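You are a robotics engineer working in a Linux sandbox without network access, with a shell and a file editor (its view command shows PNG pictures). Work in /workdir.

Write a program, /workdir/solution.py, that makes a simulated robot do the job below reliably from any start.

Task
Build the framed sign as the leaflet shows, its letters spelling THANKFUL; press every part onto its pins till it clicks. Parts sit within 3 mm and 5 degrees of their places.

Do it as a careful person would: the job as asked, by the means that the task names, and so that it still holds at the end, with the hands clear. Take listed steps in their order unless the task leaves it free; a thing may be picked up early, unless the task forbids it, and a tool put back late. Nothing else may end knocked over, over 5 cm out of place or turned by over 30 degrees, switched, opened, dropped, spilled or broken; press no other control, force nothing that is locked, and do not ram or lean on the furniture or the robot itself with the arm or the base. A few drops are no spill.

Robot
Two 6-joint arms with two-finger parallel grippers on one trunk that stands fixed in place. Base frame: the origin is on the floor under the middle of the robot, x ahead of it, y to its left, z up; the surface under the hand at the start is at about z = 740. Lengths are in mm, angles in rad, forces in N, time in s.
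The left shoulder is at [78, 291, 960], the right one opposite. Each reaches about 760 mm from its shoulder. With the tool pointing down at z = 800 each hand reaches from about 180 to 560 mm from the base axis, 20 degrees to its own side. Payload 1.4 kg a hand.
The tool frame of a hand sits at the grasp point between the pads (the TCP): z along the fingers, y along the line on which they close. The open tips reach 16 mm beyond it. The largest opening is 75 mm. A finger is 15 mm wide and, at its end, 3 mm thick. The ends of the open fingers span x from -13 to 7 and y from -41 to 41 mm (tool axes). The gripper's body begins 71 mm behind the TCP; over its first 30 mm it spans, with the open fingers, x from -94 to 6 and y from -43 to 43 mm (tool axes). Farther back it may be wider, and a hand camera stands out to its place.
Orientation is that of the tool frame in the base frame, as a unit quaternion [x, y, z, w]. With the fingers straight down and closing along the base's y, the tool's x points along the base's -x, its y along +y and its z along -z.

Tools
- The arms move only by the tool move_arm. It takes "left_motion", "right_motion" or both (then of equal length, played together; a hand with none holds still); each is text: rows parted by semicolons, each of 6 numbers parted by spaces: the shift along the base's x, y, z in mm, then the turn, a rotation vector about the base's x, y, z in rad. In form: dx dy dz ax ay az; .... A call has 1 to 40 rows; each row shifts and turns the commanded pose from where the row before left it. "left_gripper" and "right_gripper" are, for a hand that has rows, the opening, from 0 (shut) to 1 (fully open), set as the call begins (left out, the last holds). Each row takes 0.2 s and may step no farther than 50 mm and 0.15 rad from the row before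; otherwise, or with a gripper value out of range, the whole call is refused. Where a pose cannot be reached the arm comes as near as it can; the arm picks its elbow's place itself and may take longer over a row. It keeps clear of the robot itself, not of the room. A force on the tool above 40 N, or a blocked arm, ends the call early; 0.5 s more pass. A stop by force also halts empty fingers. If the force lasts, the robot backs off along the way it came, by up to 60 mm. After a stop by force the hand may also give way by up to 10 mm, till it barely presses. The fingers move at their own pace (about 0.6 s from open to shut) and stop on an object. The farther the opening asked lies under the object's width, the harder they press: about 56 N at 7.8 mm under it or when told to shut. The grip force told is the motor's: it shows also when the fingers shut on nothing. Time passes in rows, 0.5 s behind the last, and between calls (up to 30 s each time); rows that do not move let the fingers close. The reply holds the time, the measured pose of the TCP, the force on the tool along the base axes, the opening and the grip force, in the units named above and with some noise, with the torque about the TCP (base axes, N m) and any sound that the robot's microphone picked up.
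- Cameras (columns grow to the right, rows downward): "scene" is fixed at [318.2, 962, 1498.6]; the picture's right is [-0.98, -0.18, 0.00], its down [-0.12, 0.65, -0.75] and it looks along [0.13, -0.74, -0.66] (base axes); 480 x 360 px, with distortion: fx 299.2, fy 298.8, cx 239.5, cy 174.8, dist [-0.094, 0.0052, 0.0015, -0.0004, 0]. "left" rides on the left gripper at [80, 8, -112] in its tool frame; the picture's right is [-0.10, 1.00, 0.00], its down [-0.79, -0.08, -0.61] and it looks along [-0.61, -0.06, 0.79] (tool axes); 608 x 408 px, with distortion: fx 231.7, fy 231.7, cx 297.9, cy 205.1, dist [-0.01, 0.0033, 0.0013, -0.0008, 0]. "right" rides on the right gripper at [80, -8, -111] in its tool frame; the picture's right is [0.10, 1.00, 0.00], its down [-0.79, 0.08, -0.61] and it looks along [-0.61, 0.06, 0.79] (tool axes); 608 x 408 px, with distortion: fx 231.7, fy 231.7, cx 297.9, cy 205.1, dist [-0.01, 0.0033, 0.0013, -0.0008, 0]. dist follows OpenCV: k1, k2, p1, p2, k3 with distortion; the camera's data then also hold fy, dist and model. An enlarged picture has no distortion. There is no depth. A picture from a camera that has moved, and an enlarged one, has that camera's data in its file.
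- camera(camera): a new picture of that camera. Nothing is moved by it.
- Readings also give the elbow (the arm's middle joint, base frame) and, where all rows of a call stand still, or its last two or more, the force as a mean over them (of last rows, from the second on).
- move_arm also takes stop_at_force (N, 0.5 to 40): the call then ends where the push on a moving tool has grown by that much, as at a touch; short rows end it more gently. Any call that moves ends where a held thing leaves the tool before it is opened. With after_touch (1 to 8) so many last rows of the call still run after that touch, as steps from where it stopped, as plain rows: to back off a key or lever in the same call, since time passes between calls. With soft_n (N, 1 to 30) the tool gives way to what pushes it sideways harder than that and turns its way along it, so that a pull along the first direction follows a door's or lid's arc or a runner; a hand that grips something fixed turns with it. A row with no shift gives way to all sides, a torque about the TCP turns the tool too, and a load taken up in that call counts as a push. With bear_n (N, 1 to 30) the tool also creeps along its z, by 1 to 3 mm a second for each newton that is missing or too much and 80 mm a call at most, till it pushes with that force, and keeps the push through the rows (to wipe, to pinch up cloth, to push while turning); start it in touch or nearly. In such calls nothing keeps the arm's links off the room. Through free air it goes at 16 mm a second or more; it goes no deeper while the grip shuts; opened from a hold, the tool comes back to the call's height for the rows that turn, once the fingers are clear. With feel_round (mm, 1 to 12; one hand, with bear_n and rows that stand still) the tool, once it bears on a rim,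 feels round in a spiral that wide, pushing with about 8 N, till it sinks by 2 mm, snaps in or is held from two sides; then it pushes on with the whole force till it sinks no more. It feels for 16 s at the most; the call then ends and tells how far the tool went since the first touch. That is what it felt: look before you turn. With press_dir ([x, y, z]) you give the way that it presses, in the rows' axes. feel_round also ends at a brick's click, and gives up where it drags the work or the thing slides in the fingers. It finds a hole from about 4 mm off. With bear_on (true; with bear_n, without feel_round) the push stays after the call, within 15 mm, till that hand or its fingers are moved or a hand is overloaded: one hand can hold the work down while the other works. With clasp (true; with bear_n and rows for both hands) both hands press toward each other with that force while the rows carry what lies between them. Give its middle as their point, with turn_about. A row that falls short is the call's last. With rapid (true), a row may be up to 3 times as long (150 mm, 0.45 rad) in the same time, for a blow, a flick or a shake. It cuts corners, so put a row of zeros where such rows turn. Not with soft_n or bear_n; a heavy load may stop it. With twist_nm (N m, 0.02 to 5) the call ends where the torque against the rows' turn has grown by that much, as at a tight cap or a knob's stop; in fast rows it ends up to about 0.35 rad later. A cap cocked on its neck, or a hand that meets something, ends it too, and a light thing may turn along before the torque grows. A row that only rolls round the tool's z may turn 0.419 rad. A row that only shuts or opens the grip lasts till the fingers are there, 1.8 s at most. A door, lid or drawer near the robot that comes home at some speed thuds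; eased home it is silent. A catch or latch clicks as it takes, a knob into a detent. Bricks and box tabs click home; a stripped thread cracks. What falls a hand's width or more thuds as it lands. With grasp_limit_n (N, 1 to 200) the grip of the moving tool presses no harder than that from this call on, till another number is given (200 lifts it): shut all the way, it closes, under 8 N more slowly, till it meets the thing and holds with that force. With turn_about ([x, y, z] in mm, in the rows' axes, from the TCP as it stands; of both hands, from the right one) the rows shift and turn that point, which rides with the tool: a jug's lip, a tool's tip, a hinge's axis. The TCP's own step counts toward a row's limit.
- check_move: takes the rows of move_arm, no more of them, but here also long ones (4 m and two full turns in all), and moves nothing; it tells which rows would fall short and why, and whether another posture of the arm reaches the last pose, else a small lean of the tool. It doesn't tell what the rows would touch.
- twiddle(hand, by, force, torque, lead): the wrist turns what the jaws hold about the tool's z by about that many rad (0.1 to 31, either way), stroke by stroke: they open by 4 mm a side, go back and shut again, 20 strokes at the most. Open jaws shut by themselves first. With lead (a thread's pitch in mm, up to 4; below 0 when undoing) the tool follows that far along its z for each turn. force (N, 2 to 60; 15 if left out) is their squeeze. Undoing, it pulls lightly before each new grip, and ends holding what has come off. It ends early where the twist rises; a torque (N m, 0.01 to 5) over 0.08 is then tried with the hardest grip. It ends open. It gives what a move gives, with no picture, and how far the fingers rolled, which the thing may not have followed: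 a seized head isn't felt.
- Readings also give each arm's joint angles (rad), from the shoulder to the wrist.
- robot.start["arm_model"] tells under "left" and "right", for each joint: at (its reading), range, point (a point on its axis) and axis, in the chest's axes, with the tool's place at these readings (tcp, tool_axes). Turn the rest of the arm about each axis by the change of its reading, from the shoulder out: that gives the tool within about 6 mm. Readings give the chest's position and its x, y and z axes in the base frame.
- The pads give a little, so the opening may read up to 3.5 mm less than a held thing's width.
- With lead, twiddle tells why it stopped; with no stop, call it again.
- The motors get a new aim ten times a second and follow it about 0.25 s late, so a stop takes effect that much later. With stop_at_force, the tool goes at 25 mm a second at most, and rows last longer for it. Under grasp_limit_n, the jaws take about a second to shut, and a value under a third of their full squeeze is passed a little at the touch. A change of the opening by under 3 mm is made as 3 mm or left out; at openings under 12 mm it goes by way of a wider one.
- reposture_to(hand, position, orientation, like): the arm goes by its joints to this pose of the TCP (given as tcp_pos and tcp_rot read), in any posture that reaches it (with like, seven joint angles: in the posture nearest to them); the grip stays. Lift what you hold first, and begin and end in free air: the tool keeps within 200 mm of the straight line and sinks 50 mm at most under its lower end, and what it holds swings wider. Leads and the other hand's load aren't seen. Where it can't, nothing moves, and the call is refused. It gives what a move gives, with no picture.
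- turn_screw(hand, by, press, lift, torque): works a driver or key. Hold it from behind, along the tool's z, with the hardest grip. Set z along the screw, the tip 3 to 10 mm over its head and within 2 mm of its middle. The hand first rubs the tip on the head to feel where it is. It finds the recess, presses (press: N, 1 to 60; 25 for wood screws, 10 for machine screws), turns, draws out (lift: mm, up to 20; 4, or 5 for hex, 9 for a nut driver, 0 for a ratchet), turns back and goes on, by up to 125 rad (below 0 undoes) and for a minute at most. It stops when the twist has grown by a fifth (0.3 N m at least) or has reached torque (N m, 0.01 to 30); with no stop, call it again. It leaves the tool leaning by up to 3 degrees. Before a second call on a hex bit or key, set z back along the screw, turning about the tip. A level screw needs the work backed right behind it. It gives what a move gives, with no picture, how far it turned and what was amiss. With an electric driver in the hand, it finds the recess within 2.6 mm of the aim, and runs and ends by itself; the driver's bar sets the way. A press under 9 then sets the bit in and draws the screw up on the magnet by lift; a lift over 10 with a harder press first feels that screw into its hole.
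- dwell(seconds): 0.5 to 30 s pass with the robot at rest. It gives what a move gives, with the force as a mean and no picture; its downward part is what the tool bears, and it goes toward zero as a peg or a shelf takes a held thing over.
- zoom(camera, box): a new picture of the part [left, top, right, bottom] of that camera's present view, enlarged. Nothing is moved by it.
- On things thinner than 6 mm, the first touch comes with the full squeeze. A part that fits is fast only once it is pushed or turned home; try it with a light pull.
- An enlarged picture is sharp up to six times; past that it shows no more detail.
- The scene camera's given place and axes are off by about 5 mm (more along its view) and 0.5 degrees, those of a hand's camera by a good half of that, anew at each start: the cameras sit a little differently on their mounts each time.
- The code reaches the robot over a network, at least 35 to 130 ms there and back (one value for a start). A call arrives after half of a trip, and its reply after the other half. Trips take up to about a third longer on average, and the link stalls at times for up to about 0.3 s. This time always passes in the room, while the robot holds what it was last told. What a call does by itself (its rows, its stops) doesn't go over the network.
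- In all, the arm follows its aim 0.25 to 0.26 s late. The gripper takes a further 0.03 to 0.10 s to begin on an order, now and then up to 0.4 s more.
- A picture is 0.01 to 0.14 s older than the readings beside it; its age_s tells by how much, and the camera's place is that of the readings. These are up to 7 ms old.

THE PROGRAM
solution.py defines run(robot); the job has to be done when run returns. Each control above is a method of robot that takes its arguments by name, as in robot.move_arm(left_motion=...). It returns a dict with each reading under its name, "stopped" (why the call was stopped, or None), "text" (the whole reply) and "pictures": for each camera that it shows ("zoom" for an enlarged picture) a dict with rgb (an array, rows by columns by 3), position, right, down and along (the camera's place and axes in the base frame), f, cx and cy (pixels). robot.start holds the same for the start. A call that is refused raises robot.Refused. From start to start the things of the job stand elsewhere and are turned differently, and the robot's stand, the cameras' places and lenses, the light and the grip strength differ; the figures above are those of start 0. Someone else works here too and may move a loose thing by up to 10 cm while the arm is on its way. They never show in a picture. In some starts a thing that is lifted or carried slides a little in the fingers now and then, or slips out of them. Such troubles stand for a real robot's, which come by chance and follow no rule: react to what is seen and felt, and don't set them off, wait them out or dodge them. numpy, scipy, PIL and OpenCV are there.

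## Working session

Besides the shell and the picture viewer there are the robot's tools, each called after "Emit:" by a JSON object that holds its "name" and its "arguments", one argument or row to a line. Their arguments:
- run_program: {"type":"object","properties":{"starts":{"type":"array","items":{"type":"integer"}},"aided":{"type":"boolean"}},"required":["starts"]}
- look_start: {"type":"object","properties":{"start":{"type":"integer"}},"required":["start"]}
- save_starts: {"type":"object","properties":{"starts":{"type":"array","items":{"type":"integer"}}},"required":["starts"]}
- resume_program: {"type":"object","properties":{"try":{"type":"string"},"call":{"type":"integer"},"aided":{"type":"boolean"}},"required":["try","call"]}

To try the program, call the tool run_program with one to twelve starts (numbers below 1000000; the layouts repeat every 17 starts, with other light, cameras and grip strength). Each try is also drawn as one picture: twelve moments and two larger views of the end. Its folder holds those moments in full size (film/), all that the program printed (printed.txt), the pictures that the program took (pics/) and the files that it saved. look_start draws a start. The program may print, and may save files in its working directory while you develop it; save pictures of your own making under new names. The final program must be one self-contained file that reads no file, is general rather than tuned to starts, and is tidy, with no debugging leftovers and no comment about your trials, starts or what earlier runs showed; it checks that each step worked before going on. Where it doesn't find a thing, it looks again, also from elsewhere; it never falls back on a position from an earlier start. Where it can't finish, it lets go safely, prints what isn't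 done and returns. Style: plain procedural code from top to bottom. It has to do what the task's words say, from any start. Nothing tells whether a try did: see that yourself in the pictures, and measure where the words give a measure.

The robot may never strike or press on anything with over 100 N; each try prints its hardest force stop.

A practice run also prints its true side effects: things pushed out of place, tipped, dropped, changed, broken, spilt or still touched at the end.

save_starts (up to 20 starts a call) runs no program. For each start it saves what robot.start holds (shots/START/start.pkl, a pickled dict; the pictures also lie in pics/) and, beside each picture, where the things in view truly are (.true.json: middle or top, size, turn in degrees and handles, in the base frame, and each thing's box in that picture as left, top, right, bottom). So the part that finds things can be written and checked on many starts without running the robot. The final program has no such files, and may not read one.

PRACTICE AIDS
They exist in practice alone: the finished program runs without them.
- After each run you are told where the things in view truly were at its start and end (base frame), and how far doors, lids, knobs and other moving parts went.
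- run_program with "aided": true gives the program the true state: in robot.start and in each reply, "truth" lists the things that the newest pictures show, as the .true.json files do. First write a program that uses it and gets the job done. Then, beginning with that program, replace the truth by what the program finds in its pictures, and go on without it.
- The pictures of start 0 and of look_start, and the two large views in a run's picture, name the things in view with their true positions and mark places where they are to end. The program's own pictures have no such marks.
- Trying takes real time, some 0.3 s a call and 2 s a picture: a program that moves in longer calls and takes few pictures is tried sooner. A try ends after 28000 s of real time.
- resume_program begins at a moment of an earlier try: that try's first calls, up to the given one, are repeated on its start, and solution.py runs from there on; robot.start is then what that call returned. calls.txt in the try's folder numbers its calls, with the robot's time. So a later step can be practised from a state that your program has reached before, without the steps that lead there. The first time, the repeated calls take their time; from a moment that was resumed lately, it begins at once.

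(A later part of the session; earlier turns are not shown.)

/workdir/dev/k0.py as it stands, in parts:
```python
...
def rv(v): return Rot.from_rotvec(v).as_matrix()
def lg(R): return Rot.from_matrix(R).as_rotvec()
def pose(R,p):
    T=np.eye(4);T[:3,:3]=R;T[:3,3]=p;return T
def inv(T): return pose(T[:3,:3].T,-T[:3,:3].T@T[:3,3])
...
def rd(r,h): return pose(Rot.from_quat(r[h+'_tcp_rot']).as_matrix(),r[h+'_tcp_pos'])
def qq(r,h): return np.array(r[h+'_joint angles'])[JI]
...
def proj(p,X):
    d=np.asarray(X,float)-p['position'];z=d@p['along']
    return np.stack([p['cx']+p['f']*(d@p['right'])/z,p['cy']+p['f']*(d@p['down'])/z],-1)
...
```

Emit:
{"name": "run_program", "arguments": {
  "starts": [4,5]
}}

```text
start 4: the program ran to its end; ended at 72 s after 26 calls; force stops 1, the hardest at 40 N; side effects: none; picture: runs/008_start4/film.png
truly, at the start (base frame, mm): sign board middle [514.0, -48.0, 751.0], turned -88.0 degrees; two-pin plank middle [283.0, 355.0, 749.0], turned -93.0 degrees; four-pin plank middle [559.0, 323.0, 749.0], turned -91.0 degrees; word plank middle [670.0, -50.0, 753.0], turned -90.0 degrees; long frame rail middle [397.0, 437.0, 753.0], turned -95.0 degrees; long frame rail middle [470.0, 400.0, 753.0], turned -86.0 degrees; short frame rail middle [560.0, -389.0, 753.0], turned 1.0 degrees; short frame rail middle [742.0, -315.0, 753.0], turned -60.0 degrees; t-shaped letter middle [493.0, -431.0, 745.0], turned -126.0 degrees; h-shaped letter middle [339.0, -644.0, 745.0], turned 67.0 degrees; a-shaped letter middle [319.0, -396.0, 745.0], turned 160.0 degrees; n-shaped letter middle [340.0, -68.0, 745.0], turned -105.0 degrees; k-shaped letter middle [330.0, -218.0, 745.0], turned 80.0 degrees; f-shaped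 letter middle [402.0, -437.0, 745.0], turned -65.0 degrees; u-shaped letter middle [462.0, -315.0, 745.0], turned 61.0 degrees; l-shaped letter middle [310.0, -303.0, 745.0], turned 161.0 degrees
truly, at the end (base frame, mm): sign board middle [514.0, -48.0, 751.0], turned -88.0 degrees; two-pin plank middle [283.0, 355.0, 749.0], turned -93.0 degrees; four-pin plank middle [559.0, 323.0, 749.0], turned -91.0 degrees; word plank middle [670.0, -50.0, 753.0], turned -90.0 degrees; long frame rail middle [397.0, 437.0, 753.0], turned -95.0 degrees; long frame rail middle [470.0, 400.0, 753.0], turned -86.0 degrees; short frame rail middle [560.0, -389.0, 753.0], turned 1.0 degrees; short frame rail middle [742.0, -315.0, 753.0], turned -60.0 degrees; t-shaped letter middle [493.0, -431.0, 745.0], turned -126.0 degrees; h-shaped letter middle [339.0, -644.0, 745.0], turned 67.0 degrees; a-shaped letter middle [319.0, -396.0, 745.0], turned 160.0 degrees; n-shaped letter middle [340.0, -68.0, 745.0], turned -105.0 degrees; k-shaped letter middle [330.0, -218.0, 745.0], turned 80.0 degrees; f-shaped letter middle [402.0, -437.0, 745.0], turned -65.0 degrees; u-shaped letter middle [462.0, -315.0, 745.0], turned 61.0 degrees; l-shaped letter middle [310.0, -303.0, 745.0], turned 161.0 degrees
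-0.2, 0.2] [-0.03, -0.02, 0.02]  
r [-0.17  0.5   1.1   1.45  1.3  -1.09] e [ 0.   -0.    0.   -0.    0.    0.01] [2.4, -1.5, 1.4] [0.05, 0.01, -0.01]  
r [-0.17  0.5   1.1   1.45  1.84 -1.09] e [-0. -0.  0. -0. -0. -0.] [-0.7, 1.2, -1.6] [0.03, -0.01, -0.02]  
r [-0.17  0.9   0.7   1.45  1.57  0.  ] e [ 0.    0.   -0.   -0.08  0.01 -0.01] [-6.7, 0.7, -3.1] [-0.03, -0.26, 0.01]  
r [-0.17  1.08  0.45  1.45  1.57  0.  ] e [ 0.   -0.02  0.03 -0.19  0.   -0.01] [-5.0, 1.0, -1.4] [-0.13, -0.56, 0.0]  
r [-0.17  1.08  0.45  1.45  1.84  0.  ] e [ 0.    0.01  0.06 -0.25 -0.06 -0.01] [-6.3, 1.0, -3.5] [-0.05, -0.03, 0.0] STOP 
r [-0.17  1.08  0.45  1.45  1.84  1.09] e [-0.   -0.05  0.07 -0.17 -0.02 -0.01] [-5.4, 1.0, -2.2] [-0.06, -0.54, 0.02]  
r [-0.17  1.08  0.45  1.1   1.84  1.09] e [-0.   -0.05  0.06 -0.01 -0.02 -0.01] [-3.8, -0.2, -0.5] [-0.01, 0.03, -0.01]  
r [-0.17  0.5   1.1   1.2   1.57  0.  ] e [ 0.    0.   -0.02  0.03  0.    0.01] [3.4, -0.2, 1.1] [0.01, -0.04, -0.02]  
l [-0.17  0.5   1.1   1.45  1.57  0.  ] e [ 0.    0.01 -0.01 -0.    0.01  0.01] [-2.5, -0.8, -1.5] [0.05, -0.01, 0.02]  
l [-0.17  0.5   1.1   1.45  1.84  0.  ] e [ 0.    0.   -0.   -0.   -0.01 -0.  ] [-2.9, -0.5, -1.7] [-0.02, -0.03, -0.04]  
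l [-0.17  0.5   1.1   1.45  1.84  1.09] e [ 0.  0. -0.  0. -0. -0.] [-3.1, 0.7, -1.7] [0.01, -0.04, -0.01]  
l [-0.17  0.5   1.1   1.45  1.57  1.09] e [-0.    0.   -0.    0.01  0.    0.  ] [-0.6, -0.3, -0.3] [0.02, 0.03, -0.02]  
l [-0.17  0.5   1.1   1.45  1.3   1.09] e [-0. -0.  0. -0.  0.  0.] [3.7, 0.0, 1.4] [0.02, 0.02, 0.01]  
l [-0.17  0.5   1.1   1.45  1.3  -1.09] e [-0.   -0.    0.01 -0.    0.    0.  ] [2.1, -0.3, 1.4] [0.04, -0.01, 0.04]  
l [-0.17  0.5   1.1   1.45  1.84 -1.09] e [ 0.  0. -0.  0. -0.  0.] [1.7, 1.5, 0.5] [-0.01, 0.04, -0.04]  
l [-0.17  0.9   0.7   1.45  1.57  0.  ] e [ 0.   -0.   -0.    0.01  0.01 -0.  ] [-3.0, -1.3, -1.7] [0.01, 0.06, 0.0]  
l [-0.17  1.08  0.45  1.45  1.57  0.  ] e [ 0.  0.  0.  0.  0. -0.] [3.7, 0.7, -0.6] [-0.02, 0.05, -0.02]  
l [-0.17  1.08  0.45  1.45  1.84  0.  ] e [ 0.    0.01 -0.02  0.01 -0.   -0.  ] [3.2, 1.3, 0.4] [-0.03, 0.03, 0.02]  
l [-0.17  1.08  0.45  1.45  1.84  1.09] e [ 0.    0.01 -0.02  0.01  0.   -0.  ] [-2.0, -1.3, 0.3] [-0.03, -0.04, -0.05]  
l [-0.17  1.08  0.45  1.1   1.84  1.09] e [ 0.    0.08 -0.17  0.08  0.   -0.  ] [-0.7, 0.2, 1.0] [-0.02, -0.01, -0.01]  
l [-0.17  0.5   1.1   1.2   1.57  0.  ] e [ 0.    0.    0.   -0.    0.01  0.01] [3.5, 0.8, 0.7] [0.02, 0.01, 0.01]

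start 5: the program ran to its end; ended at 68 s after 26 calls; force stops 3, the hardest at 40 N; side effects: none; picture: runs/008_start5/film.png
truly, at the start (base frame, mm): sign board middle [500.0, 0.0, 751.0], turned -90.0 degrees; two-pin plank middle [536.0, 424.0, 749.0], turned -92.0 degrees; four-pin plank middle [640.0, 442.0, 749.0], turned -87.0 degrees; word plank middle [691.0, -59.0, 753.0], turned -96.0 degrees; long frame rail middle [460.0, 364.0, 753.0], turned 91.0 degrees; long frame rail middle [310.0, 404.0, 753.0], turned -90.0 degrees; short frame rail middle [683.0, -263.0, 753.0], turned -99.0 degrees; short frame rail middle [392.0, -620.0, 753.0], turned 117.0 degrees; t-shaped letter middle [718.0, -399.0, 745.0], turned -28.0 degrees; h-shaped letter middle [536.0, -465.0, 745.0], turned -119.0 degrees; a-shaped letter middle [390.0, -387.0, 745.0], turned 79.0 degrees; n-shaped letter middle [459.0, -371.0, 745.0], turned -166.0 degrees; k-shaped letter middle [407.0, -263.0, 745.0], turned -12.0 degrees; f-shaped letter middle [322.0, -117.0, 745.0], turned 106.0 degrees; u-shaped letter middle [312.0, -395.0, 745.0], turned 147.0 degrees; l-shaped letter middle [590.0, -346.0, 745.0], turned -145.0 degrees
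truly, at the end (base frame, mm): sign board middle [500.0, 0.0, 751.0], turned -90.0 degrees; two-pin plank middle [536.0, 424.0, 749.0], turned -92.0 degrees; four-pin plank middle [640.0, 442.0, 749.0], turned -87.0 degrees; word plank middle [691.0, -59.0, 753.0], turned -96.0 degrees; long frame rail middle [460.0, 364.0, 753.0], turned 91.0 degrees; long frame rail middle [310.0, 404.0, 753.0], turned -90.0 degrees; short frame rail middle [683.0, -263.0, 753.0], turned -99.0 degrees; short frame rail middle [392.0, -620.0, 753.0], turned 117.0 degrees; t-shaped letter middle [718.0, -399.0, 745.0], turned -28.0 degrees; h-shaped letter middle [536.0, -465.0, 745.0], turned -119.0 degrees; a-shaped letter middle [390.0, -387.0, 745.0], turned 79.0 degrees; n-shaped letter middle [459.0, -371.0, 745.0], turned -166.0 degrees; k-shaped letter middle [407.0, -263.0, 745.0], turned -12.0 degrees; f-shaped letter middle [322.0, -117.0, 745.0], turned 106.0 degrees; u-shaped letter middle [312.0, -395.0, 745.0], turned 147.0 degrees; l-shaped letter middle [590.0, -346.0, 745.0], turned -145.0 degrees
-0.17  0.5   1.1   1.45  1.3  -1.09] e [ 0.   -0.    0.   -0.    0.    0.01] [-1.0, -0.7, -0.8] [-0.03, -0.03, -0.02]  
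r [-0.17  0.5   1.1   1.45  1.84 -1.09] e [ 0.  0. -0.  0. -0. -0.] [-0.2, -0.8, -0.5] [0.03, -0.04, -0.02]  
r [-0.17  0.9   0.7   1.45  1.57  0.  ] e [ 0.    0.01 -0.03  0.01  0.01 -0.  ] [-4.2, 1.3, -0.8] [-0.03, 0.03, 0.01]  
r [-0.17  1.08  0.45  1.45  1.57  0.  ] e [ 0.    0.03 -0.07  0.03  0.01 -0.  ] [-2.5, 0.6, 0.2] [-0.04, -0.02, 0.03]  
r [-0.17  1.08  0.45  1.45  1.84  0.  ] e [ 0.    0.04 -0.07  0.04  0.   -0.  ] [1.8, -0.4, -1.4] [0.03, 0.03, 0.02]  
r [-0.17  1.08  0.45  1.45  1.84  1.09] e [-0.    0.02 -0.05  0.03  0.   -0.01] [0.9, 0.5, 0.4] [0.03, 0.02, 0.01]  
r [-0.17  1.08  0.45  1.1   1.84  1.09] e [ 0.    0.02 -0.05  0.02  0.   -0.01] [-2.8, -0.5, -1.2] [0.0, -0.01, -0.01]  
r [-0.17  0.5   1.1   1.2   1.57  0.  ] e [-0.    0.01 -0.01  0.    0.    0.  ] [3.6, -0.3, -0.1] [0.01, 0.01, -0.04]  
l [-0.17  0.5   1.1   1.45  1.57  0.  ] e [-0.    0.   -0.01 -0.    0.    0.  ] [-2.8, -0.1, -1.0] [-0.02, -0.02, 0.03]  
l [-0.17  0.5   1.1   1.45  1.84  0.  ] e [ 0.    0.   -0.   -0.   -0.01  0.  ] [0.2, -0.4, 0.4] [-0.04, -0.02, 0.01]  
l [-0.17  0.5   1.1   1.45  1.84  1.09] e [ 0. -0.  0. -0. -0. -0.] [-1.8, -0.8, -1.4] [0.0, -0.02, -0.02]  
l [-0.17  0.5   1.1   1.45  1.57  1.09] e [ 0.    0.   -0.01  0.    0.01 -0.  ] [-1.6, -0.3, -2.4] [0.0, -0.01, 0.0]  
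l [-0.17  0.5   1.1   1.45  1.3   1.09] e [ 0.    0.   -0.01  0.01  0.01  0.  ] [-0.2, 1.0, -1.7] [0.05, -0.02, -0.01]  
l [-0.17  0.5   1.1   1.45  1.3  -1.09] e [ 0.  0. -0.  0.  0.  0.] [-0.8, -0.1, -1.0] [0.0, 0.0, 0.0]  
l [-0.17  0.5   1.1   1.45  1.84 -1.09] e [ 0.    0.   -0.01 -0.    0.    0.  ] [-2.7, -1.5, -1.9] [-0.03, -0.05, -0.02]  
l [-0.17  0.9   0.7   1.45  1.57  0.  ] e [ 0.   -0.01  0.   -0.07  0.01 -0.01] [-4.7, -0.3, -2.1] [0.09, -0.3, -0.05]  
l [-0.17  1.08  0.45  1.45  1.57  0.  ] e [ 0.    0.04 -0.08 -0.17  0.   -0.  ] [-12.1, -1.7, -5.8] [0.16, -0.79, -0.02]  
l [-0.17  1.08  0.45  1.45  1.84  0.  ] e [ 0.    0.05  0.03 -0.27 -0.17 -0.  ] [-30.2, -5.9, -10.1] [0.0, -0.06, 0.01] STOP 
l [-0.17  1.08  0.45  1.45  1.84  1.09] e [ 0.    0.07  0.05 -0.22 -0.16 -1.09] [-7.5, -0.9, -3.7] [0.01, 0.04, -0.02] STOP 
l [-0.17  1.08  0.45  1.1   1.84  1.09] e [ 0.01  0.06  0.05  0.1  -0.11 -0.81] [2.2, 0.5, -0.6] [-0.02, 0.03, -0.01] STOP 
l [-0.17  0.5   1.1   1.2   1.57  0.  ] e [ 0.    0.   -0.02 -0.    0.    0.01] [3.8, 0.4, 0.6] [0.0, 0.06, 0.0]
```

```bash
cd /workdir; cat runs/008*/printed.txt; ls runs
```

```text
r [-0.17  0.5   1.1   1.45  1.57  0.  ] e [ 0.    0.   -0.01 -0.   -0.   -0.01] [2.1, -0.3, 0.6] [0.02, 0.01, 0.03]  
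r [-0.17  0.5   1.1   1.45  1.84  0.  ] e [ 0.  0. -0. -0. -0. -0.] [2.8, -1.2, 1.2] [0.04, 0.02, 0.01]  
r [-0.17  0.5   1.1   1.45  1.84  1.09] e [ 0.    0.    0.   -0.    0.   -0.01] [-0.7, 0.1, -0.1] [-0.01, -0.05, -0.01]  
r [-0.17  0.5   1.1   1.45  1.57  1.09] e [ 0.    0.01 -0.01 -0.    0.01 -0.  ] [-2.7, 0.4, -2.0] [-0.01, -0.05, 0.01]  
r [-0.17  0.5   1.1   1.45  1.3   1.09] e [ 0.    0.    0.   -0.    0.01 -0.  ] [0.0, -0.2, 0.2] [-0.03, -0.02, 0.02]  
r [-0.17  0.5   1.1   1.45  1.3  -1.09] e [ 0.   -0.    0.   -0.    0.    0.01] [2.4, -1.5, 1.4] [0.05, 0.01, -0.01]  
r [-0.17  0.5   1.1   1.45  1.84 -1.09] e [-0. -0.  0. -0. -0. -0.] [-0.7, 1.2, -1.6] [0.03, -0.01, -0.02]  
r [-0.17  0.9   0.7   1.45  1.57  0.  ] e [ 0.    0.   -0.   -0.08  0.01 -0.01] [-6.7, 0.7, -3.1] [-0.03, -0.26, 0.01]  
r [-0.17  1.08  0.45  1.45  1.57  0.  ] e [ 0.   -0.02  0.03 -0.19  0.   -0.01] [-5.0, 1.0, -1.4] [-0.13, -0.56, 0.0]  
r [-0.17  1.08  0.45  1.45  1.84  0.  ] e [ 0.    0.01  0.06 -0.25 -0.06 -0.01] [-6.3, 1.0, -3.5] [-0.05, -0.03, 0.0] STOP 
r [-0.17  1.08  0.45  1.45  1.84  1.09] e [-0.   -0.05  0.07 -0.17 -0.02 -0.01] [-5.4, 1.0, -2.2] [-0.06, -0.54, 0.02]  
r [-0.17  1.08  0.45  1.1   1.84  1.09] e [-0.   -0.05  0.06 -0.01 -0.02 -0.01] [-3.8, -0.2, -0.5] [-0.01, 0.03, -0.01]  
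r [-0.17  0.5   1.1   1.2   1.57  0.  ] e [ 0.    0.   -0.02  0.03  0.    0.01] [3.4, -0.2, 1.1] [0.01, -0.04, -0.02]  
l [-0.17  0.5   1.1   1.45  1.57  0.  ] e [ 0.    0.01 -0.01 -0.    0.01  0.01] [-2.5, -0.8, -1.5] [0.05, -0.01, 0.02]  
l [-0.17  0.5   1.1   1.45  1.84  0.  ] e [ 0.    0.   -0.   -0.   -0.01 -0.  ] [-2.9, -0.5, -1.7] [-0.02, -0.03, -0.04]  
l [-0.17  0.5   1.1   1.45  1.84  1.09] e [ 0.  0. -0.  0. -0. -0.] [-3.1, 0.7, -1.7] [0.01, -0.04, -0.01]  
l [-0.17  0.5   1.1   1.45  1.57  1.09] e [-0.    0.   -0.    0.01  0.    0.  ] [-0.6, -0.3, -0.3] [0.02, 0.03, -0.02]  
l [-0.17  0.5   1.1   1.45  1.3   1.09] e [-0. -0.  0. -0.  0.  0.] [3.7, 0.0, 1.4] [0.02, 0.02, 0.01]  
l [-0.17  0.5   1.1   1.45  1.3  -1.09] e [-0.   -0.    0.01 -0.    0.    0.  ] [2.1, -0.3, 1.4] [0.04, -0.01, 0.04]  
l [-0.17  0.5   1.1   1.45  1.84 -1.09] e [ 0.  0. -0.  0. -0.  0.] [1.7, 1.5, 0.5] [-0.01, 0.04, -0.04]  
l [-0.17  0.9   0.7   1.45  1.57  0.  ] e [ 0.   -0.   -0.    0.01  0.01 -0.  ] [-3.0, -1.3, -1.7] [0.01, 0.06, 0.0]  
l [-0.17  1.08  0.45  1.45  1.57  0.  ] e [ 0.  0.  0.  0.  0. -0.] [3.7, 0.7, -0.6] [-0.02, 0.05, -0.02]  
l [-0.17  1.08  0.45  1.45  1.84  0.  ] e [ 0.    0.01 -0.02  0.01 -0.   -0.  ] [3.2, 1.3, 0.4] [-0.03, 0.03, 0.02]  
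l [-0.17  1.08  0.45  1.45  1.84  1.09] e [ 0.    0.01 -0.02  0.01  0.   -0.  ] [-2.0, -1.3, 0.3] [-0.03, -0.04, -0.05]  
l [-0.17  1.08  0.45  1.1   1.84  1.09] e [ 0.    0.08 -0.17  0.08  0.   -0.  ] [-0.7, 0.2, 1.0] [-0.02, -0.01, -0.01]  
l [-0.17  0.5   1.1   1.2   1.57  0.  ] e [ 0.    0.    0.   -0.    0.01  0.01] [3.5, 0.8, 0.7] [0.02, 0.01, 0.01]  
r [-0.17  0.5   1.1   1.45  1.57  0.  ] e [ 0.    0.   -0.01  0.    0.   -0.01] [-3.1, 0.9, -1.1] [-0.01, 0.01, 0.03]  
r [-0.17  0.5   1.1   1.45  1.84  0.  ] e [ 0.  0. -0.  0. -0. -0.] [-2.6, 0.7, -1.9] [0.03, -0.03, 0.04]  
r [-0.17  0.5   1.1   1.45  1.84  1.09] e [ 0.    0.01 -0.01  0.    0.   -0.01] [1.4, -0.3, 0.7] [-0.05, 0.03, 0.03]  
r [-0.17  0.5   1.1   1.45  1.57  1.09] e [ 0.    0.   -0.    0.    0.01 -0.  ] [0.2, 0.1, -0.5] [-0.02, -0.03, 0.0]  
r [-0.17  0.5   1.1   1.45  1.3   1.09] e [ 0.    0.   -0.    0.    0.01 -0.  ] [2.7, -1.1, 1.4] [-0.04, 0.01, -0.01]  
r [-0.17  0.5   1.1   1.45  1.3  -1.09] e [ 0.   -0.    0.   -0.    0.    0.01] [-1.0, -0.7, -0.8] [-0.03, -0.03, -0.02]  
r [-0.17  0.5   1.1   1.45  1.84 -1.09] e [ 0.  0. -0.  0. -0. -0.] [-0.2, -0.8, -0.5] [0.03, -0.04, -0.02]  
r [-0.17  0.9   0.7   1.45  1.57  0.  ] e [ 0.    0.01 -0.03  0.01  0.01 -0.  ] [-4.2, 1.3, -0.8] [-0.03, 0.03, 0.01]  
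r [-0.17  1.08  0.45  1.45  1.57  0.  ] e [ 0.    0.03 -0.07  0.03  0.01 -0.  ] [-2.5, 0.6, 0.2] [-0.04, -0.02, 0.03]  
r [-0.17  1.08  0.45  1.45  1.84  0.  ] e [ 0.    0.04 -0.07  0.04  0.   -0.  ] [1.8, -0.4, -1.4] [0.03, 0.03, 0.02]  
r [-0.17  1.08  0.45  1.45  1.84  1.09] e [-0.    0.02 -0.05  0.03  0.   -0.01] [0.9, 0.5, 0.4] [0.03, 0.02, 0.01]  
r [-0.17  1.08  0.45  1.1   1.84  1.09] e [ 0.    0.02 -0.05  0.02  0.   -0.01] [-2.8, -0.5, -1.2] [0.0, -0.01, -0.01]  
r [-0.17  0.5   1.1   1.2   1.57  0.  ] e [-0.    0.01 -0.01  0.    0.    0.  ] [3.6, -0.3, -0.1] [0.01, 0.01, -0.04]  
l [-0.17  0.5   1.1   1.45  1.57  0.  ] e [-0.    0.   -0.01 -0.    0.    0.  ] [-2.8, -0.1, -1.0] [-0.02, -0.02, 0.03]  
l [-0.17  0.5   1.1   1.45  1.84  0.  ] e [ 0.    0.   -0.   -0.   -0.01  0.  ] [0.2, -0.4, 0.4] [-0.04, -0.02, 0.01]  
l [-0.17  0.5   1.1   1.45  1.84  1.09] e [ 0. -0.  0. -0. -0. -0.] [-1.8, -0.8, -1.4] [0.0, -0.02, -0.02]  
l [-0.17  0.5   1.1   1.45  1.57  1.09] e [ 0.    0.   -0.01  0.    0.01 -0.  ] [-1.6, -0.3, -2.4] [0.0, -0.01, 0.0]  
l [-0.17  0.5   1.1   1.45  1.3   1.09] e [ 0.    0.   -0.01  0.01  0.01  0.  ] [-0.2, 1.0, -1.7] [0.05, -0.02, -0.01]  
l [-0.17  0.5   1.1   1.45  1.3  -1.09] e [ 0.  0. -0.  0.  0.  0.] [-0.8, -0.1, -1.0] [0.0, 0.0, 0.0]  
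l [-0.17  0.5   1.1   1.45  1.84 -1.09] e [ 0.    0.   -0.01 -0.    0.    0.  ] [-2.7, -1.5, -1.9] [-0.03, -0.05, -0.02]  
l [-0.17  0.9   0.7   1.45  1.57  0.  ] e [ 0.   -0.01  0.   -0.07  0.01 -0.01] [-4.7, -0.3, -2.1] [0.09, -0.3, -0.05]  
l [-0.17  1.08  0.45  1.45  1.57  0.  ] e [ 0.    0.04 -0.08 -0.17  0.   -0.  ] [-12.1, -1.7, -5.8] [0.16, -0.79, -0.02]  
l [-0.17  1.08  0.45  1.45  1.84  0.  ] e [ 0.    0.05  0.03 -0.27 -0.17 -0.  ] [-30.2, -5.9, -10.1] [0.0, -0.06, 0.01] STOP 
l [-0.17  1.08  0.45  1.45  1.84  1.09] e [ 0.    0.07  0.05 -0.22 -0.16 -1.09] [-7.5, -0.9, -3.7] [0.01, 0.04, -0.02] STOP 
l [-0.17  1.08  0.45  1.1   1.84  1.09] e [ 0.01  0.06  0.05  0.1  -0.11 -0.81] [2.2, 0.5, -0.6] [-0.02, 0.03, -0.01] STOP 
l [-0.17  0.5   1.1   1.2   1.57  0.  ] e [ 0.    0.   -0.02 -0.    0.    0.01] [3.8, 0.4, 0.6] [0.0, 0.06, 0.0]  
002_start1
003_start1
004_start1
005_start1
006_start4
007_start4
008_start4
008_start5
```

```bash
cd /workdir; cat > dev/mont.py <<'E'
import cv2,numpy as np
def mont(ims,cols,fn,size=(608,408)):
    ims=[cv2.resize(i,size,interpolation=cv2.INTER_AREA if i.shape[1]>size[0] else cv2.INTER_CUBIC) for i in ims]
    while len(ims)%cols: ims.append(ims[0]*0)
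    cv2.imwrite(fn,np.vstack([np.hstack(ims[i:i+cols]) for i in range(0,len(ims),cols)]))
E
python3 - <<'E'
import sys; sys.path.insert(0,'dev')
from k0 import *; from mont import mont
L=pickle.load(open('runs/006_start4/log.pkl','rb'))
def im(i): return list(L[i][2]['pictures'].values())[0]['rgb'][:,:,::-1]
mont([im(i) for i in (4,5,31,32,49,50,61,62,73)],3,'tmp/x.png')
E
```

```text
(no output)
```

View /workdir/tmp/x.png

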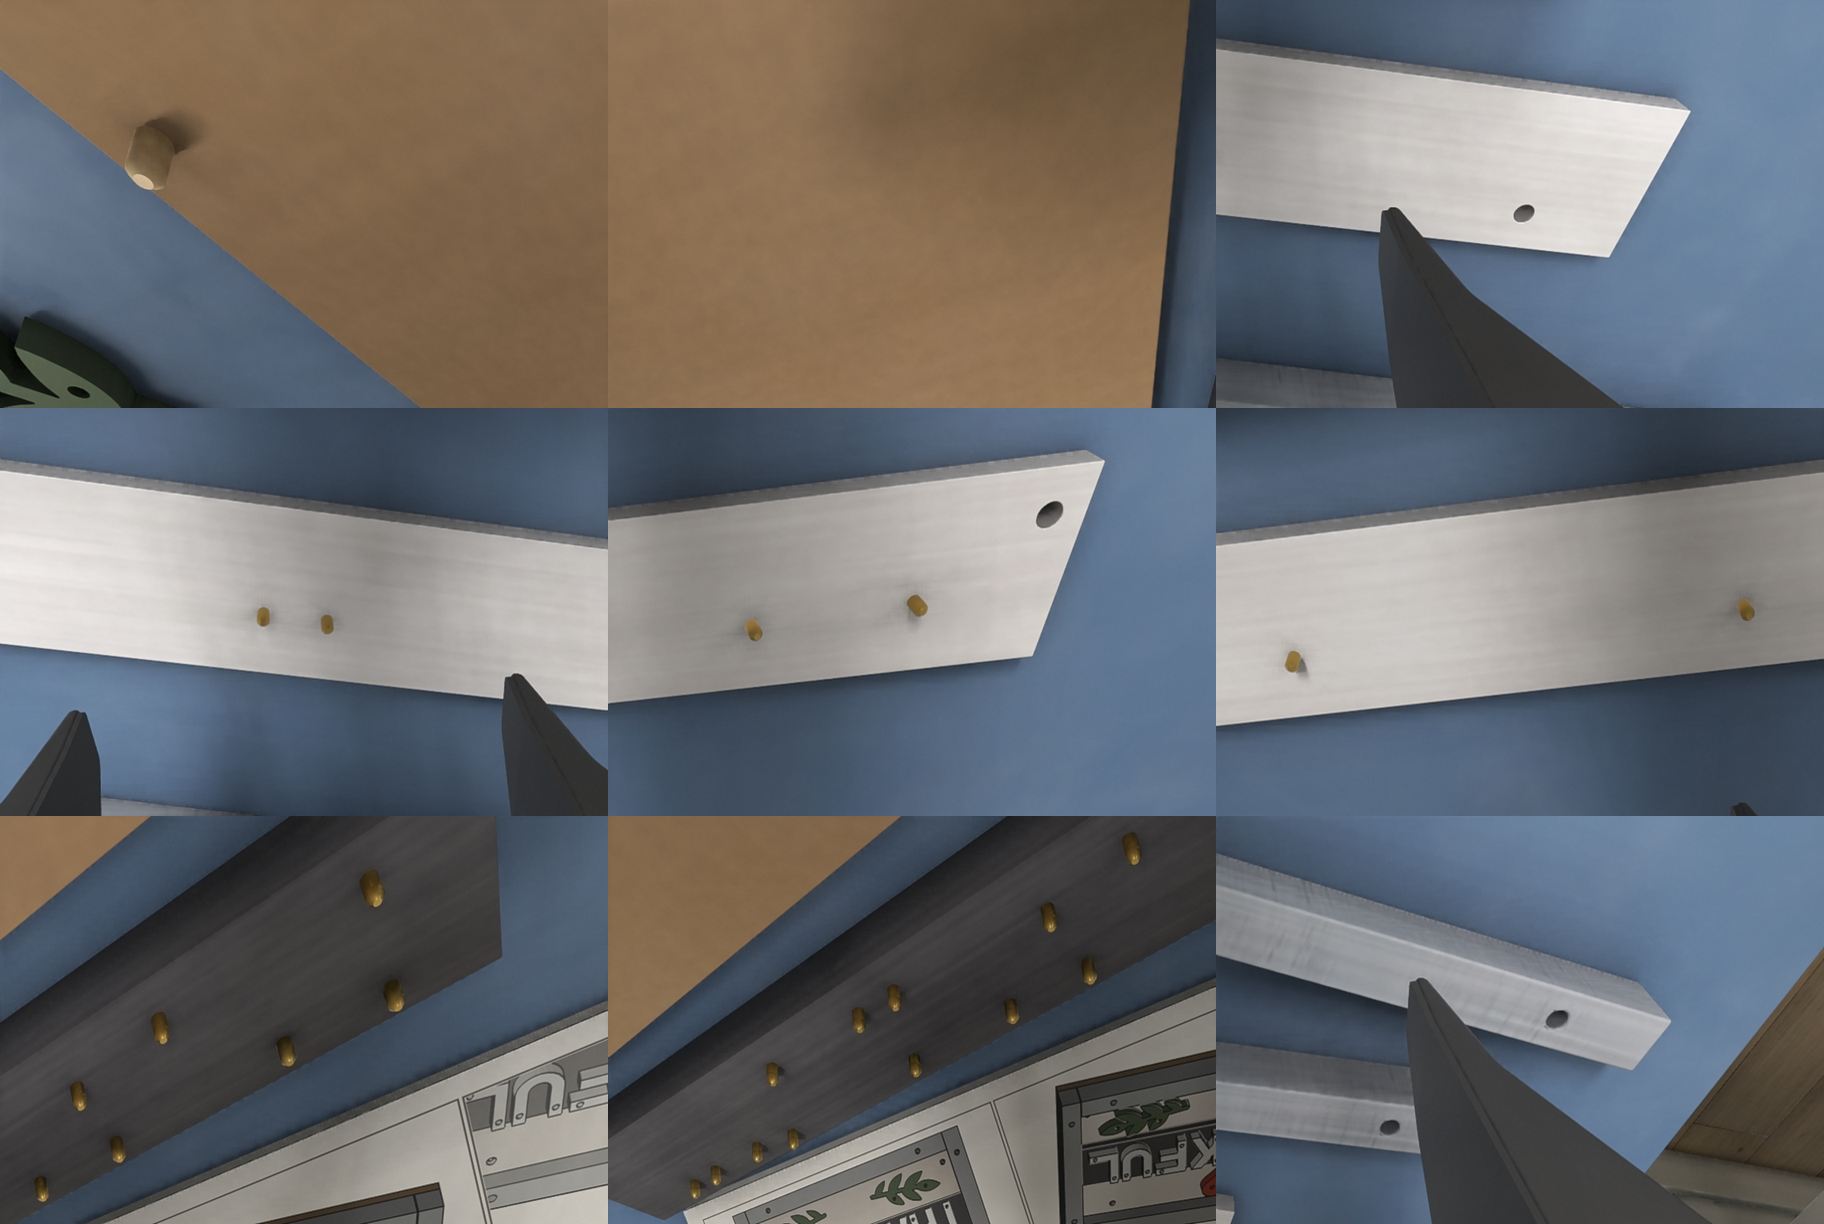

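```bash
cd /workdir; cat > dev/v0.py <<'E'
import numpy as np, cv2
from k0 import rv,lg,pose,inv
def flat(x,y,yaw,z=740.): return pose(rv([0,0,yaw]),[x,y,z])
def app(T,P): return np.asarray(P,float)@T[:3,:3].T+T[:3,3]
def picture(p):
    img=p['rgb'];K=np.array([[p['f'],0,p['cx']],[0,p.get('fy',p['f']),p['cy']],[0,0,1.]])
    K2=K.copy();K2[1,1]=K[0,0]
    if p.get('dist') is not None:
        m=cv2.initUndistortRectifyMap(K,np.array(p['dist'],float),None,K2,img.shape[1::-1],cv2.CV_32FC1)
        img=cv2.remap(img,*m,cv2.INTER_CUBIC,borderMode=cv2.BORDER_REPLICATE)
    u,_,v=np.linalg.svd(np.array([p['right'],p['down'],p['along']]).T)
    T=pose(u@v,p['position'])
    return dict(img=img.astype(np.float32),f=p['f'],c=np.array([p['cx'],p['cy']]),read=T,T=T)
def project(p,X):
    Y=app(inv(p['T']),X);z=np.maximum(Y[...,2:],1.)
    return p['c']+p['f']*Y[...,:2]/z,Y[...,2]
def unproject(p,uv,z):
    d=np.concatenate([(np.asarray(uv,float)-p['c'])/p['f'],np.ones(np.shape(uv)[:-1]+(1,))],-1)@p['T'][:3,:3].T
    return p['T'][:3,3]+d*((z-p['T'][2,3])/d[...,2:])
def rect(a,b): return [(-a/2,-b/2),(a/2,-b/2),(a/2,b/2),(-a/2,b/2)]
def shape(loops,h,holes=(),pins=()):
    loops=[np.array(l,float) for l in loops]
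    lo=loops[0].min(0)-4;res=.25;n=((loops[0].max(0)+4-lo)/res).astype(int)
    m=np.zeros(n[::-1],np.uint8);cv2.fillPoly(m,[np.round((l-lo)/res*16).astype(np.int32) for l in loops],1,shift=4)
    sdf=(cv2.distanceTransform(1-m,cv2.DIST_L2,5)-cv2.distanceTransform(m,cv2.DIST_L2,5))*res
    return dict(loops=loops,h=h,holes=list(holes),pins=list(pins),lo=lo,sdf=sdf)
def depth_in(s,xy):
    ij=np.round((xy-s['lo'])*4).astype(int);H,W=s['sdf'].shape
    return -s['sdf'][np.clip(ij[...,1],0,H-1),np.clip(ij[...,0],0,W-1)]
def hidden(s,C,P,margin=-.35):
    d=C-P;dz=np.where(np.abs(d[:,2])<1e-6,1e-6,d[:,2])
    a,b=(0-P[:,2])/dz,(s['h']-P[:,2])/dz
    t0,t1=np.clip(np.minimum(a,b),0,1),np.clip(np.maximum(a,b),0,1)
    t=t0[:,None]+(t1-t0)[:,None]*np.linspace(0,1,12)
    out=(depth_in(s,P[:,None,:2]+t[...,None]*d[:,None,:2]).max(1)>-margin)&(t1-t0>1e-3)
    for x,y,r,h in s['pins']:
        t=np.clip(((np.array([x,y])-P[:,:2])*d[:,:2]).sum(1)/((d[:,:2]**2).sum(1)+1e-9),0,1)
        t=np.clip(t,(s['h']-P[:,2])/dz,(s['h']+h-P[:,2])/dz)
        Q=P+t[:,None]*d
        out|=(np.hypot(Q[:,0]-x,Q[:,1]-y)<r+.3)&(t>0)&(np.hypot(P[:,0]-x,P[:,1]-y)>r+.1)
    return out
def edges(s,C,step):
    """points, tangents, kinds (0 outline, 1 crease, 2 foot, 3 upright, 4 hole, 5 pin)"""
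    out=[]
    def add(P,t,k,tag=0): out.append(np.c_[P,np.broadcast_to(t,P.shape),np.broadcast_to(k,len(P)),np.broadcast_to(tag,len(P))])
    h=s['h'];base=0
    for l in s['loops']:
        e=np.roll(l,-1,0)-l;L=np.linalg.norm(e,axis=1);t=e/L[:,None];n=np.c_[t[:,1],-t[:,0]]
        sharp=(t*np.roll(t,1,0)).sum(1)<.8
        cum=np.r_[0,np.cumsum(L)];u=np.arange(step/2,cum[-1],step);i=np.searchsorted(cum,u)-1;u=u-cum[i]
        ok=~((sharp[i]&(u<.5))|(np.roll(sharp,-1)[i]&(L[i]-u<.5)));i,u=i[ok],u[ok]
        xy=l[i]+t[i]*u[:,None];face=((C[:2]-xy)*n[i]).sum(1)>0;t3=np.c_[t[i],np.zeros(len(i))]
        add(np.c_[xy,np.full(len(i),h)],t3,face*1,base+i+u/L[i])
        add(np.c_[xy,np.zeros(len(i))][face],t3[face],2,(base+i+u/L[i])[face])
        f=((C[:2]-l)*n).sum(1)>0;convex=np.roll(t,1,0)[:,0]*t[:,1]-np.roll(t,1,0)[:,1]*t[:,0]>0
        z=np.arange(step/2+.5,h-.5,step)
        for j in np.nonzero(sharp&convex&(f!=np.roll(f,1)))[0]:
            add(np.c_[np.tile(l[j],(len(z),1)),z],[0,0,1.],3,base+j)
        base+=len(l)
    for j,(x,y,r) in enumerate(s['holes']):
        a=np.linspace(0,2*np.pi,16,endpoint=False);c,sn=np.cos(a),np.sin(a)
        add(np.c_[x+r*c,y+r*sn,h+0*a],np.c_[sn,-c,0*a],4,j)
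    for j,(x,y,r,ph) in enumerate(s['pins']):
        a0=np.arctan2(C[1]-y,C[0]-x);z=h+np.linspace(.12,.62,4)*ph
        for a in (a0+np.pi/2,a0-np.pi/2):
            add(np.c_[np.full(4,x+r*np.cos(a)),np.full(4,y+r*np.sin(a)),z],[0,0,1.],5,j)
        a=a0+np.array([-.8,-.27,.27,.8]);add(np.c_[x+r*np.cos(a),y+r*np.sin(a),h+0*a],np.c_[-np.sin(a),np.cos(a),0*a],5,j)
    E=np.vstack(out)
    return E[~hidden(s,C,E[:,:3])]
def samples(items,T,p,others=(),px=7.):
    out=[];C=p['T'][:3,3]
    for k,(s,Ti) in enumerate(items):
        W=T@Ti;c=app(inv(W),C)
        dist=np.linalg.norm(c-np.r_[np.clip(c[:2],s['loops'][0].min(0),s['loops'][0].max(0)),s['h']])
        E=edges(s,c,np.clip(px*dist/p['f'],.8,5));X=app(W,E[:,:3]);uv,z=project(p,X);H,Wd=p['img'].shape[:2]
        ok=(z>20)&(uv[:,0]>4)&(uv[:,0]<Wd-5)&(uv[:,1]>4)&(uv[:,1]<H-5)
        if 'mask' in p: ok[ok]=~p['mask'][uv[ok,1].astype(int),uv[ok,0].astype(int)]
        E,X=E[ok],X[ok]
        for j,(s2,W2) in enumerate([(a,T@b) for a,b in items]+list(others)):
            if j!=k and len(X):
                ok=~hidden(s2,app(inv(W2),C),app(inv(W2),X),-.35 if j<len(items) else 1.);E,X=E[ok],X[ok]
        out.append(np.c_[X,E[:,3:6]@W[:3,:3].T,E[:,6:],np.full(len(X),k)])
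    return np.vstack(out)
def profiles(p,S,W,pivot):
    """edge strength along each sample's normal, and how the sample moves along it with the pose"""
    X=S[:,:3];uv,z=project(p,X);t=project(p,X+.1*S[:,3:6])[0]-uv
    t/=np.linalg.norm(t,axis=1)[:,None]+1e-9;n=np.c_[-t[:,1],t[:,0]]
    s=np.arange(-W-1,W+2,dtype=float);prof=0
    for k in (-1.5,0,1.5):
        m=(uv[:,None]+k*t[:,None]+s[None,:,None]*n[:,None]).astype(np.float32)
        prof=prof+cv2.remap(p['img'],m[...,0],m[...,1],cv2.INTER_LINEAR,borderMode=cv2.BORDER_REPLICATE)/3
    g=prof[:,2:]-prof[:,:-2];lum=g.mean(2,keepdims=True)
    g=np.sqrt(lum[...,0]**2+3*((g-lum)**2).sum(2))/(np.sqrt(prof.mean((1,2))[:,None]*100)+20)
    gc=np.c_[n,-((uv-p['c'])*n).sum(1)/p['f']]*(p['f']/z)[:,None];gw=gc@p['T'][:3,:3].T
    return g,np.c_[gw,np.cross(X-pivot,gw)],uv,n
def moved(T,d,pivot):
    R=rv(d[3:]);return pose(R,pivot+d[:3]-R@pivot)@T
def peaks(g,centre,w):
    W=g.shape[1]//2;s=np.arange(-W,W+1)
    pk=np.zeros_like(g);pk[:,1:-1]=np.where((g[:,1:-1]>=g[:,:-2])&(g[:,1:-1]>g[:,2:]),g[:,1:-1],0)
    sc=pk/(pk+.1)*np.exp(-.5*((s-centre[:,None])/w)**2);i=np.clip(sc.argmax(1),1,2*W-1);r=np.arange(len(g))
    a,b,c=g[r,i-1],g[r,i],g[r,i+1]
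    off=i-W+np.clip(.5*(a-c)/np.minimum(a-2*b+c,-1e-6),-.5,.5)
    return off,np.clip((pk[r,i]-.025)/.08,0,1)
def fit(items,T0,sig,pics,others=(),pivot=None,search=1.,seed=0):
    sig=np.array(sig,float);pivot=T0[:3,3] if pivot is None else np.asarray(pivot,float);T=T0.copy();rng=np.random.default_rng(seed)
    d=np.zeros(6)
    if search:
        G,Js=[],[]
        for p in pics:
            S=samples(items,T,p,others,10.)
            if not len(S):continue
            J=profiles(p,S,1,pivot)[1];sp=np.sqrt(((J*sig*search)**2).sum(1));W=int(np.clip(2.5*np.percentile(sp,90)+4,6,120))
            g,J,_,_=profiles(p,S,W,pivot);g=np.maximum(g-.02,0);G.append(np.pad(g/(g+.1),((0,0),(120-W,120-W))));Js.append(J)
        if not G:return None
        G=np.vstack(G).astype(np.float32);J=np.vstack(Js)
        if len(G)>400:k=rng.choice(len(G),400,replace=False);G,J=G[k],J[k]
        sp=np.sqrt(((J*sig*search)**2).sum(1).mean());D=rng.normal(size=(3000,6))*sig*search*1.2;D[0]=0;b=max(sp/5,1.)
        while True:
            B=cv2.GaussianBlur(cv2.dilate(G,np.ones((1,2*int(b/2)+1))),(0,1),b*.7)
            idx=np.clip(np.round(D@J.T).astype(int)+120,0,240)
            sc=B[np.arange(len(G)),idx].mean(1)-.002*((D/sig)**2).sum(1)
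            top=D[np.argsort(-sc)[:60]]
            if b<.9:break
            Cv=np.linalg.inv(J.T@J/len(J)/(b*.45)**2+np.diag(4/(sig*search)**2))
            D=np.vstack([top,top[rng.integers(0,60,1500)//rng.integers(1,4,1500)]+rng.multivariate_normal(np.zeros(6),Cv,1500)]);b*=.72
        d=top[0]
    for w in (2.5,1.5,1.2):
        T=moved(T0,d,pivot);rec=[]
        for p in pics:
            S=samples(items,T,p,others)
            if len(S): rec.append((p,S)+profiles(p,S,8,pivot+d[:3]))
        if not rec:return None
        g=np.vstack([r[2] for r in rec]);J=np.vstack([r[3] for r in rec]);S=np.vstack([r[1] for r in rec]);e=np.zeros(6)
        for it in range(5):
            off,wt=peaks(g,J@e,w*1.3);res=off-J@e
            wt=wt*np.array([1,.6,.4,.5,1,.6])[S[:,6].astype(int)]/(1+(res/(w*.5))**2)**2
            A=(J*wt[:,None]).T@J/1.5**2+np.diag(1/sig**2)
            e=e+np.linalg.solve(A,(J*wt[:,None]).T@res/1.5**2-(d+e)/sig**2)
        d=np.r_[d[:3]+e[:3],lg(rv(e[3:])@rv(d[3:]))]
    off,st=peaks(g,J@e,1.5);res=off-J@e;good=(np.abs(res)<1.2)&(st>.2)
    return dict(T=moved(T0,d,pivot),d=d,cov=np.linalg.inv(A),score=good.mean(),n=len(good),rms=np.sqrt((res[good]**2).mean()) if good.any() else 9,rec=rec,res=res,good=good,S=S,J=J,wt=wt)
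def draw(items,T,p,others=(),k=1,r=None):
    im=cv2.resize(p['img'][:,:,::-1].clip(0,255).astype(np.uint8),None,fx=k,fy=k,interpolation=cv2.INTER_CUBIC).copy()
    S=samples(items,T,p,others,4.)
    for u,kd in zip(project(p,S[:,:3])[0],S[:,6]):
        cv2.circle(im,tuple(np.round(((u+.5)*k-.5)*16).astype(int)),10,[(0,0,255),(0,255,0),(255,0,255),(0,255,255),(0,128,255),(255,255,0)][int(kd)],-1,cv2.LINE_AA,4)
    return im
E
cat > tmp/a3.py <<'E'
import sys,json; sys.path.insert(0,'dev')
from k0 import *; from v0 import *; from mont import mont
L=pickle.load(open('runs/006_start4/log.pkl','rb'))
SH={'sign board':shape([rect(360,210)],8),'two-pin plank':shape([rect(314,54)],10),'four-pin plank':shape([rect(314,54)],10),'word plank':shape([rect(314,54)],18),'long frame rail':shape([rect(314,22)],26)}
items=[(SH[t['name']],flat(*t['centre'][:2],np.radians(t['yaw']))) for t in L[0][2]['truth'] if t['name'] in SH]
ims=[]
for i,(n,k,r,c) in enumerate(L[:99]):
    if n!='camera':continue
    p=picture(r['pictures']['left']);m=np.zeros((408,608),np.uint8)
    cv2.fillPoly(m,[np.array([(236,176),(248,180),(248,300),(300,275),(355,275),(355,165),(365,168),(480,275),(400,407),(225,407),(140,285)])],1);p['mask']=m>0
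    q=qq(L[i-1][2],'left');tcp=np.array(L[i-1][2]['left_tcp_pos'])
    t=time.time();f=max([fit(items,np.eye(4),[4,4,4,.04,.04,.04],[p],pivot=tcp,seed=s) for s in range(3)],key=lambda f:f['score'])
    R=rd(L[i-1][2],'left')[:3,:3];A=rv([0,0,q[0]])
    print(i,q,'%.2f'%f['score'],'pos',A@-f['d'][:3],'rot',np.degrees(A@-f['d'][3:]),'%.1f'%(time.time()-t))
    ims.append(draw(items,f['T'],p))
mont(ims[:12],3,'tmp/x.png')
E
python3 tmp/a3.py
```

```text
3 [ 0.436  1.216  0.37   1.382  0.997 -1.262] 0.98 pos [ 1.521 -4.251 -2.859] rot [ 2.209 -2.461 -1.891] 0.2
10 [ 0.653  0.965  0.737  1.     1.562 -0.005] 0.94 pos [ 3.608 -0.569 -3.537] rot [ 3.363 -0.559 -1.692] 0.2
17 [0.867 1.204 0.394 1.36  2.14  1.251] 0.77 pos [ 1.004  0.03  -3.696] rot [ 2.849  1.231 -1.971] 0.2
24 [-0.182 -0.031  2.29   0.888  1.576 -1.033] 0.89 pos [ 4.226 -1.92   2.358] rot [ 0.823 -1.18  -2.942] 0.2
30 [-0.243  0.002  2.257  0.885  1.573 -0.009] 0.86 pos [ 2.862  2.47  -1.744] rot [ 0.804 -1.886 -2.937] 0.2
36 [-0.309 -0.031  2.29   0.883  1.573  1.026] 0.92 pos [-1.362  3.21  -0.189] rot [ 0.972 -1.302 -3.018] 0.2
42 [-0.016  1.138  0.492  1.51   1.569 -1.068] 0.90 pos [ 4.605 -2.01  -0.304] rot [ 1.179 -0.64  -2.357] 0.2
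48 [-0.047  1.04   0.627  1.33   1.569 -0.014] 0.91 pos [ 2.136  3.792 -2.07 ] rot [ 0.589 -0.937 -3.31 ] 0.2
54 [-0.079  1.134  0.504  1.503  1.571  1.061] 0.89 pos [-3.153 -0.701 -1.448] rot [ 1.365 -0.964 -3.181] 0.2
60 [0.518 1.25  0.265 1.026 1.567 0.   ] 0.94 pos [ 1.545 -3.252 -0.437] rot [ 3.489 -1.454 -1.549] 0.1
66 [-0.342  0.443  1.698  1.002  1.576 -1.052] 0.93 pos [ 3.788 -2.316  1.07 ] rot [ 0.644 -1.029 -2.592] 0.2
72 [-0.386  0.473  1.642  1.023  1.569 -0.01 ] 0.87 pos [ 1.413 -0.048  0.213] rot [ 0.911 -1.392 -2.897] 0.2
78 [-0.431  0.447  1.686  1.012  1.569  1.045] 0.88 pos [-1.748  2.701 -1.016] rot [ 0.752 -1.101 -3.065] 0.2
84 [-0.204  0.667  1.333  1.14   1.571 -1.059] 0.96 pos [ 3.546 -2.544  0.943] rot [ 0.842 -1.034 -2.36 ] 0.2
90 [-0.241  0.707  1.271  1.164  1.571 -0.009] 0.82 pos [ 2.612  2.198 -0.983] rot [ 0.537 -1.295 -3.218] 0.2
96 [-0.278  0.663  1.353  1.129  1.569  1.054] 0.94 pos [-1.856  2.983 -1.069] rot [ 0.607 -0.908 -2.847] 0.2
```

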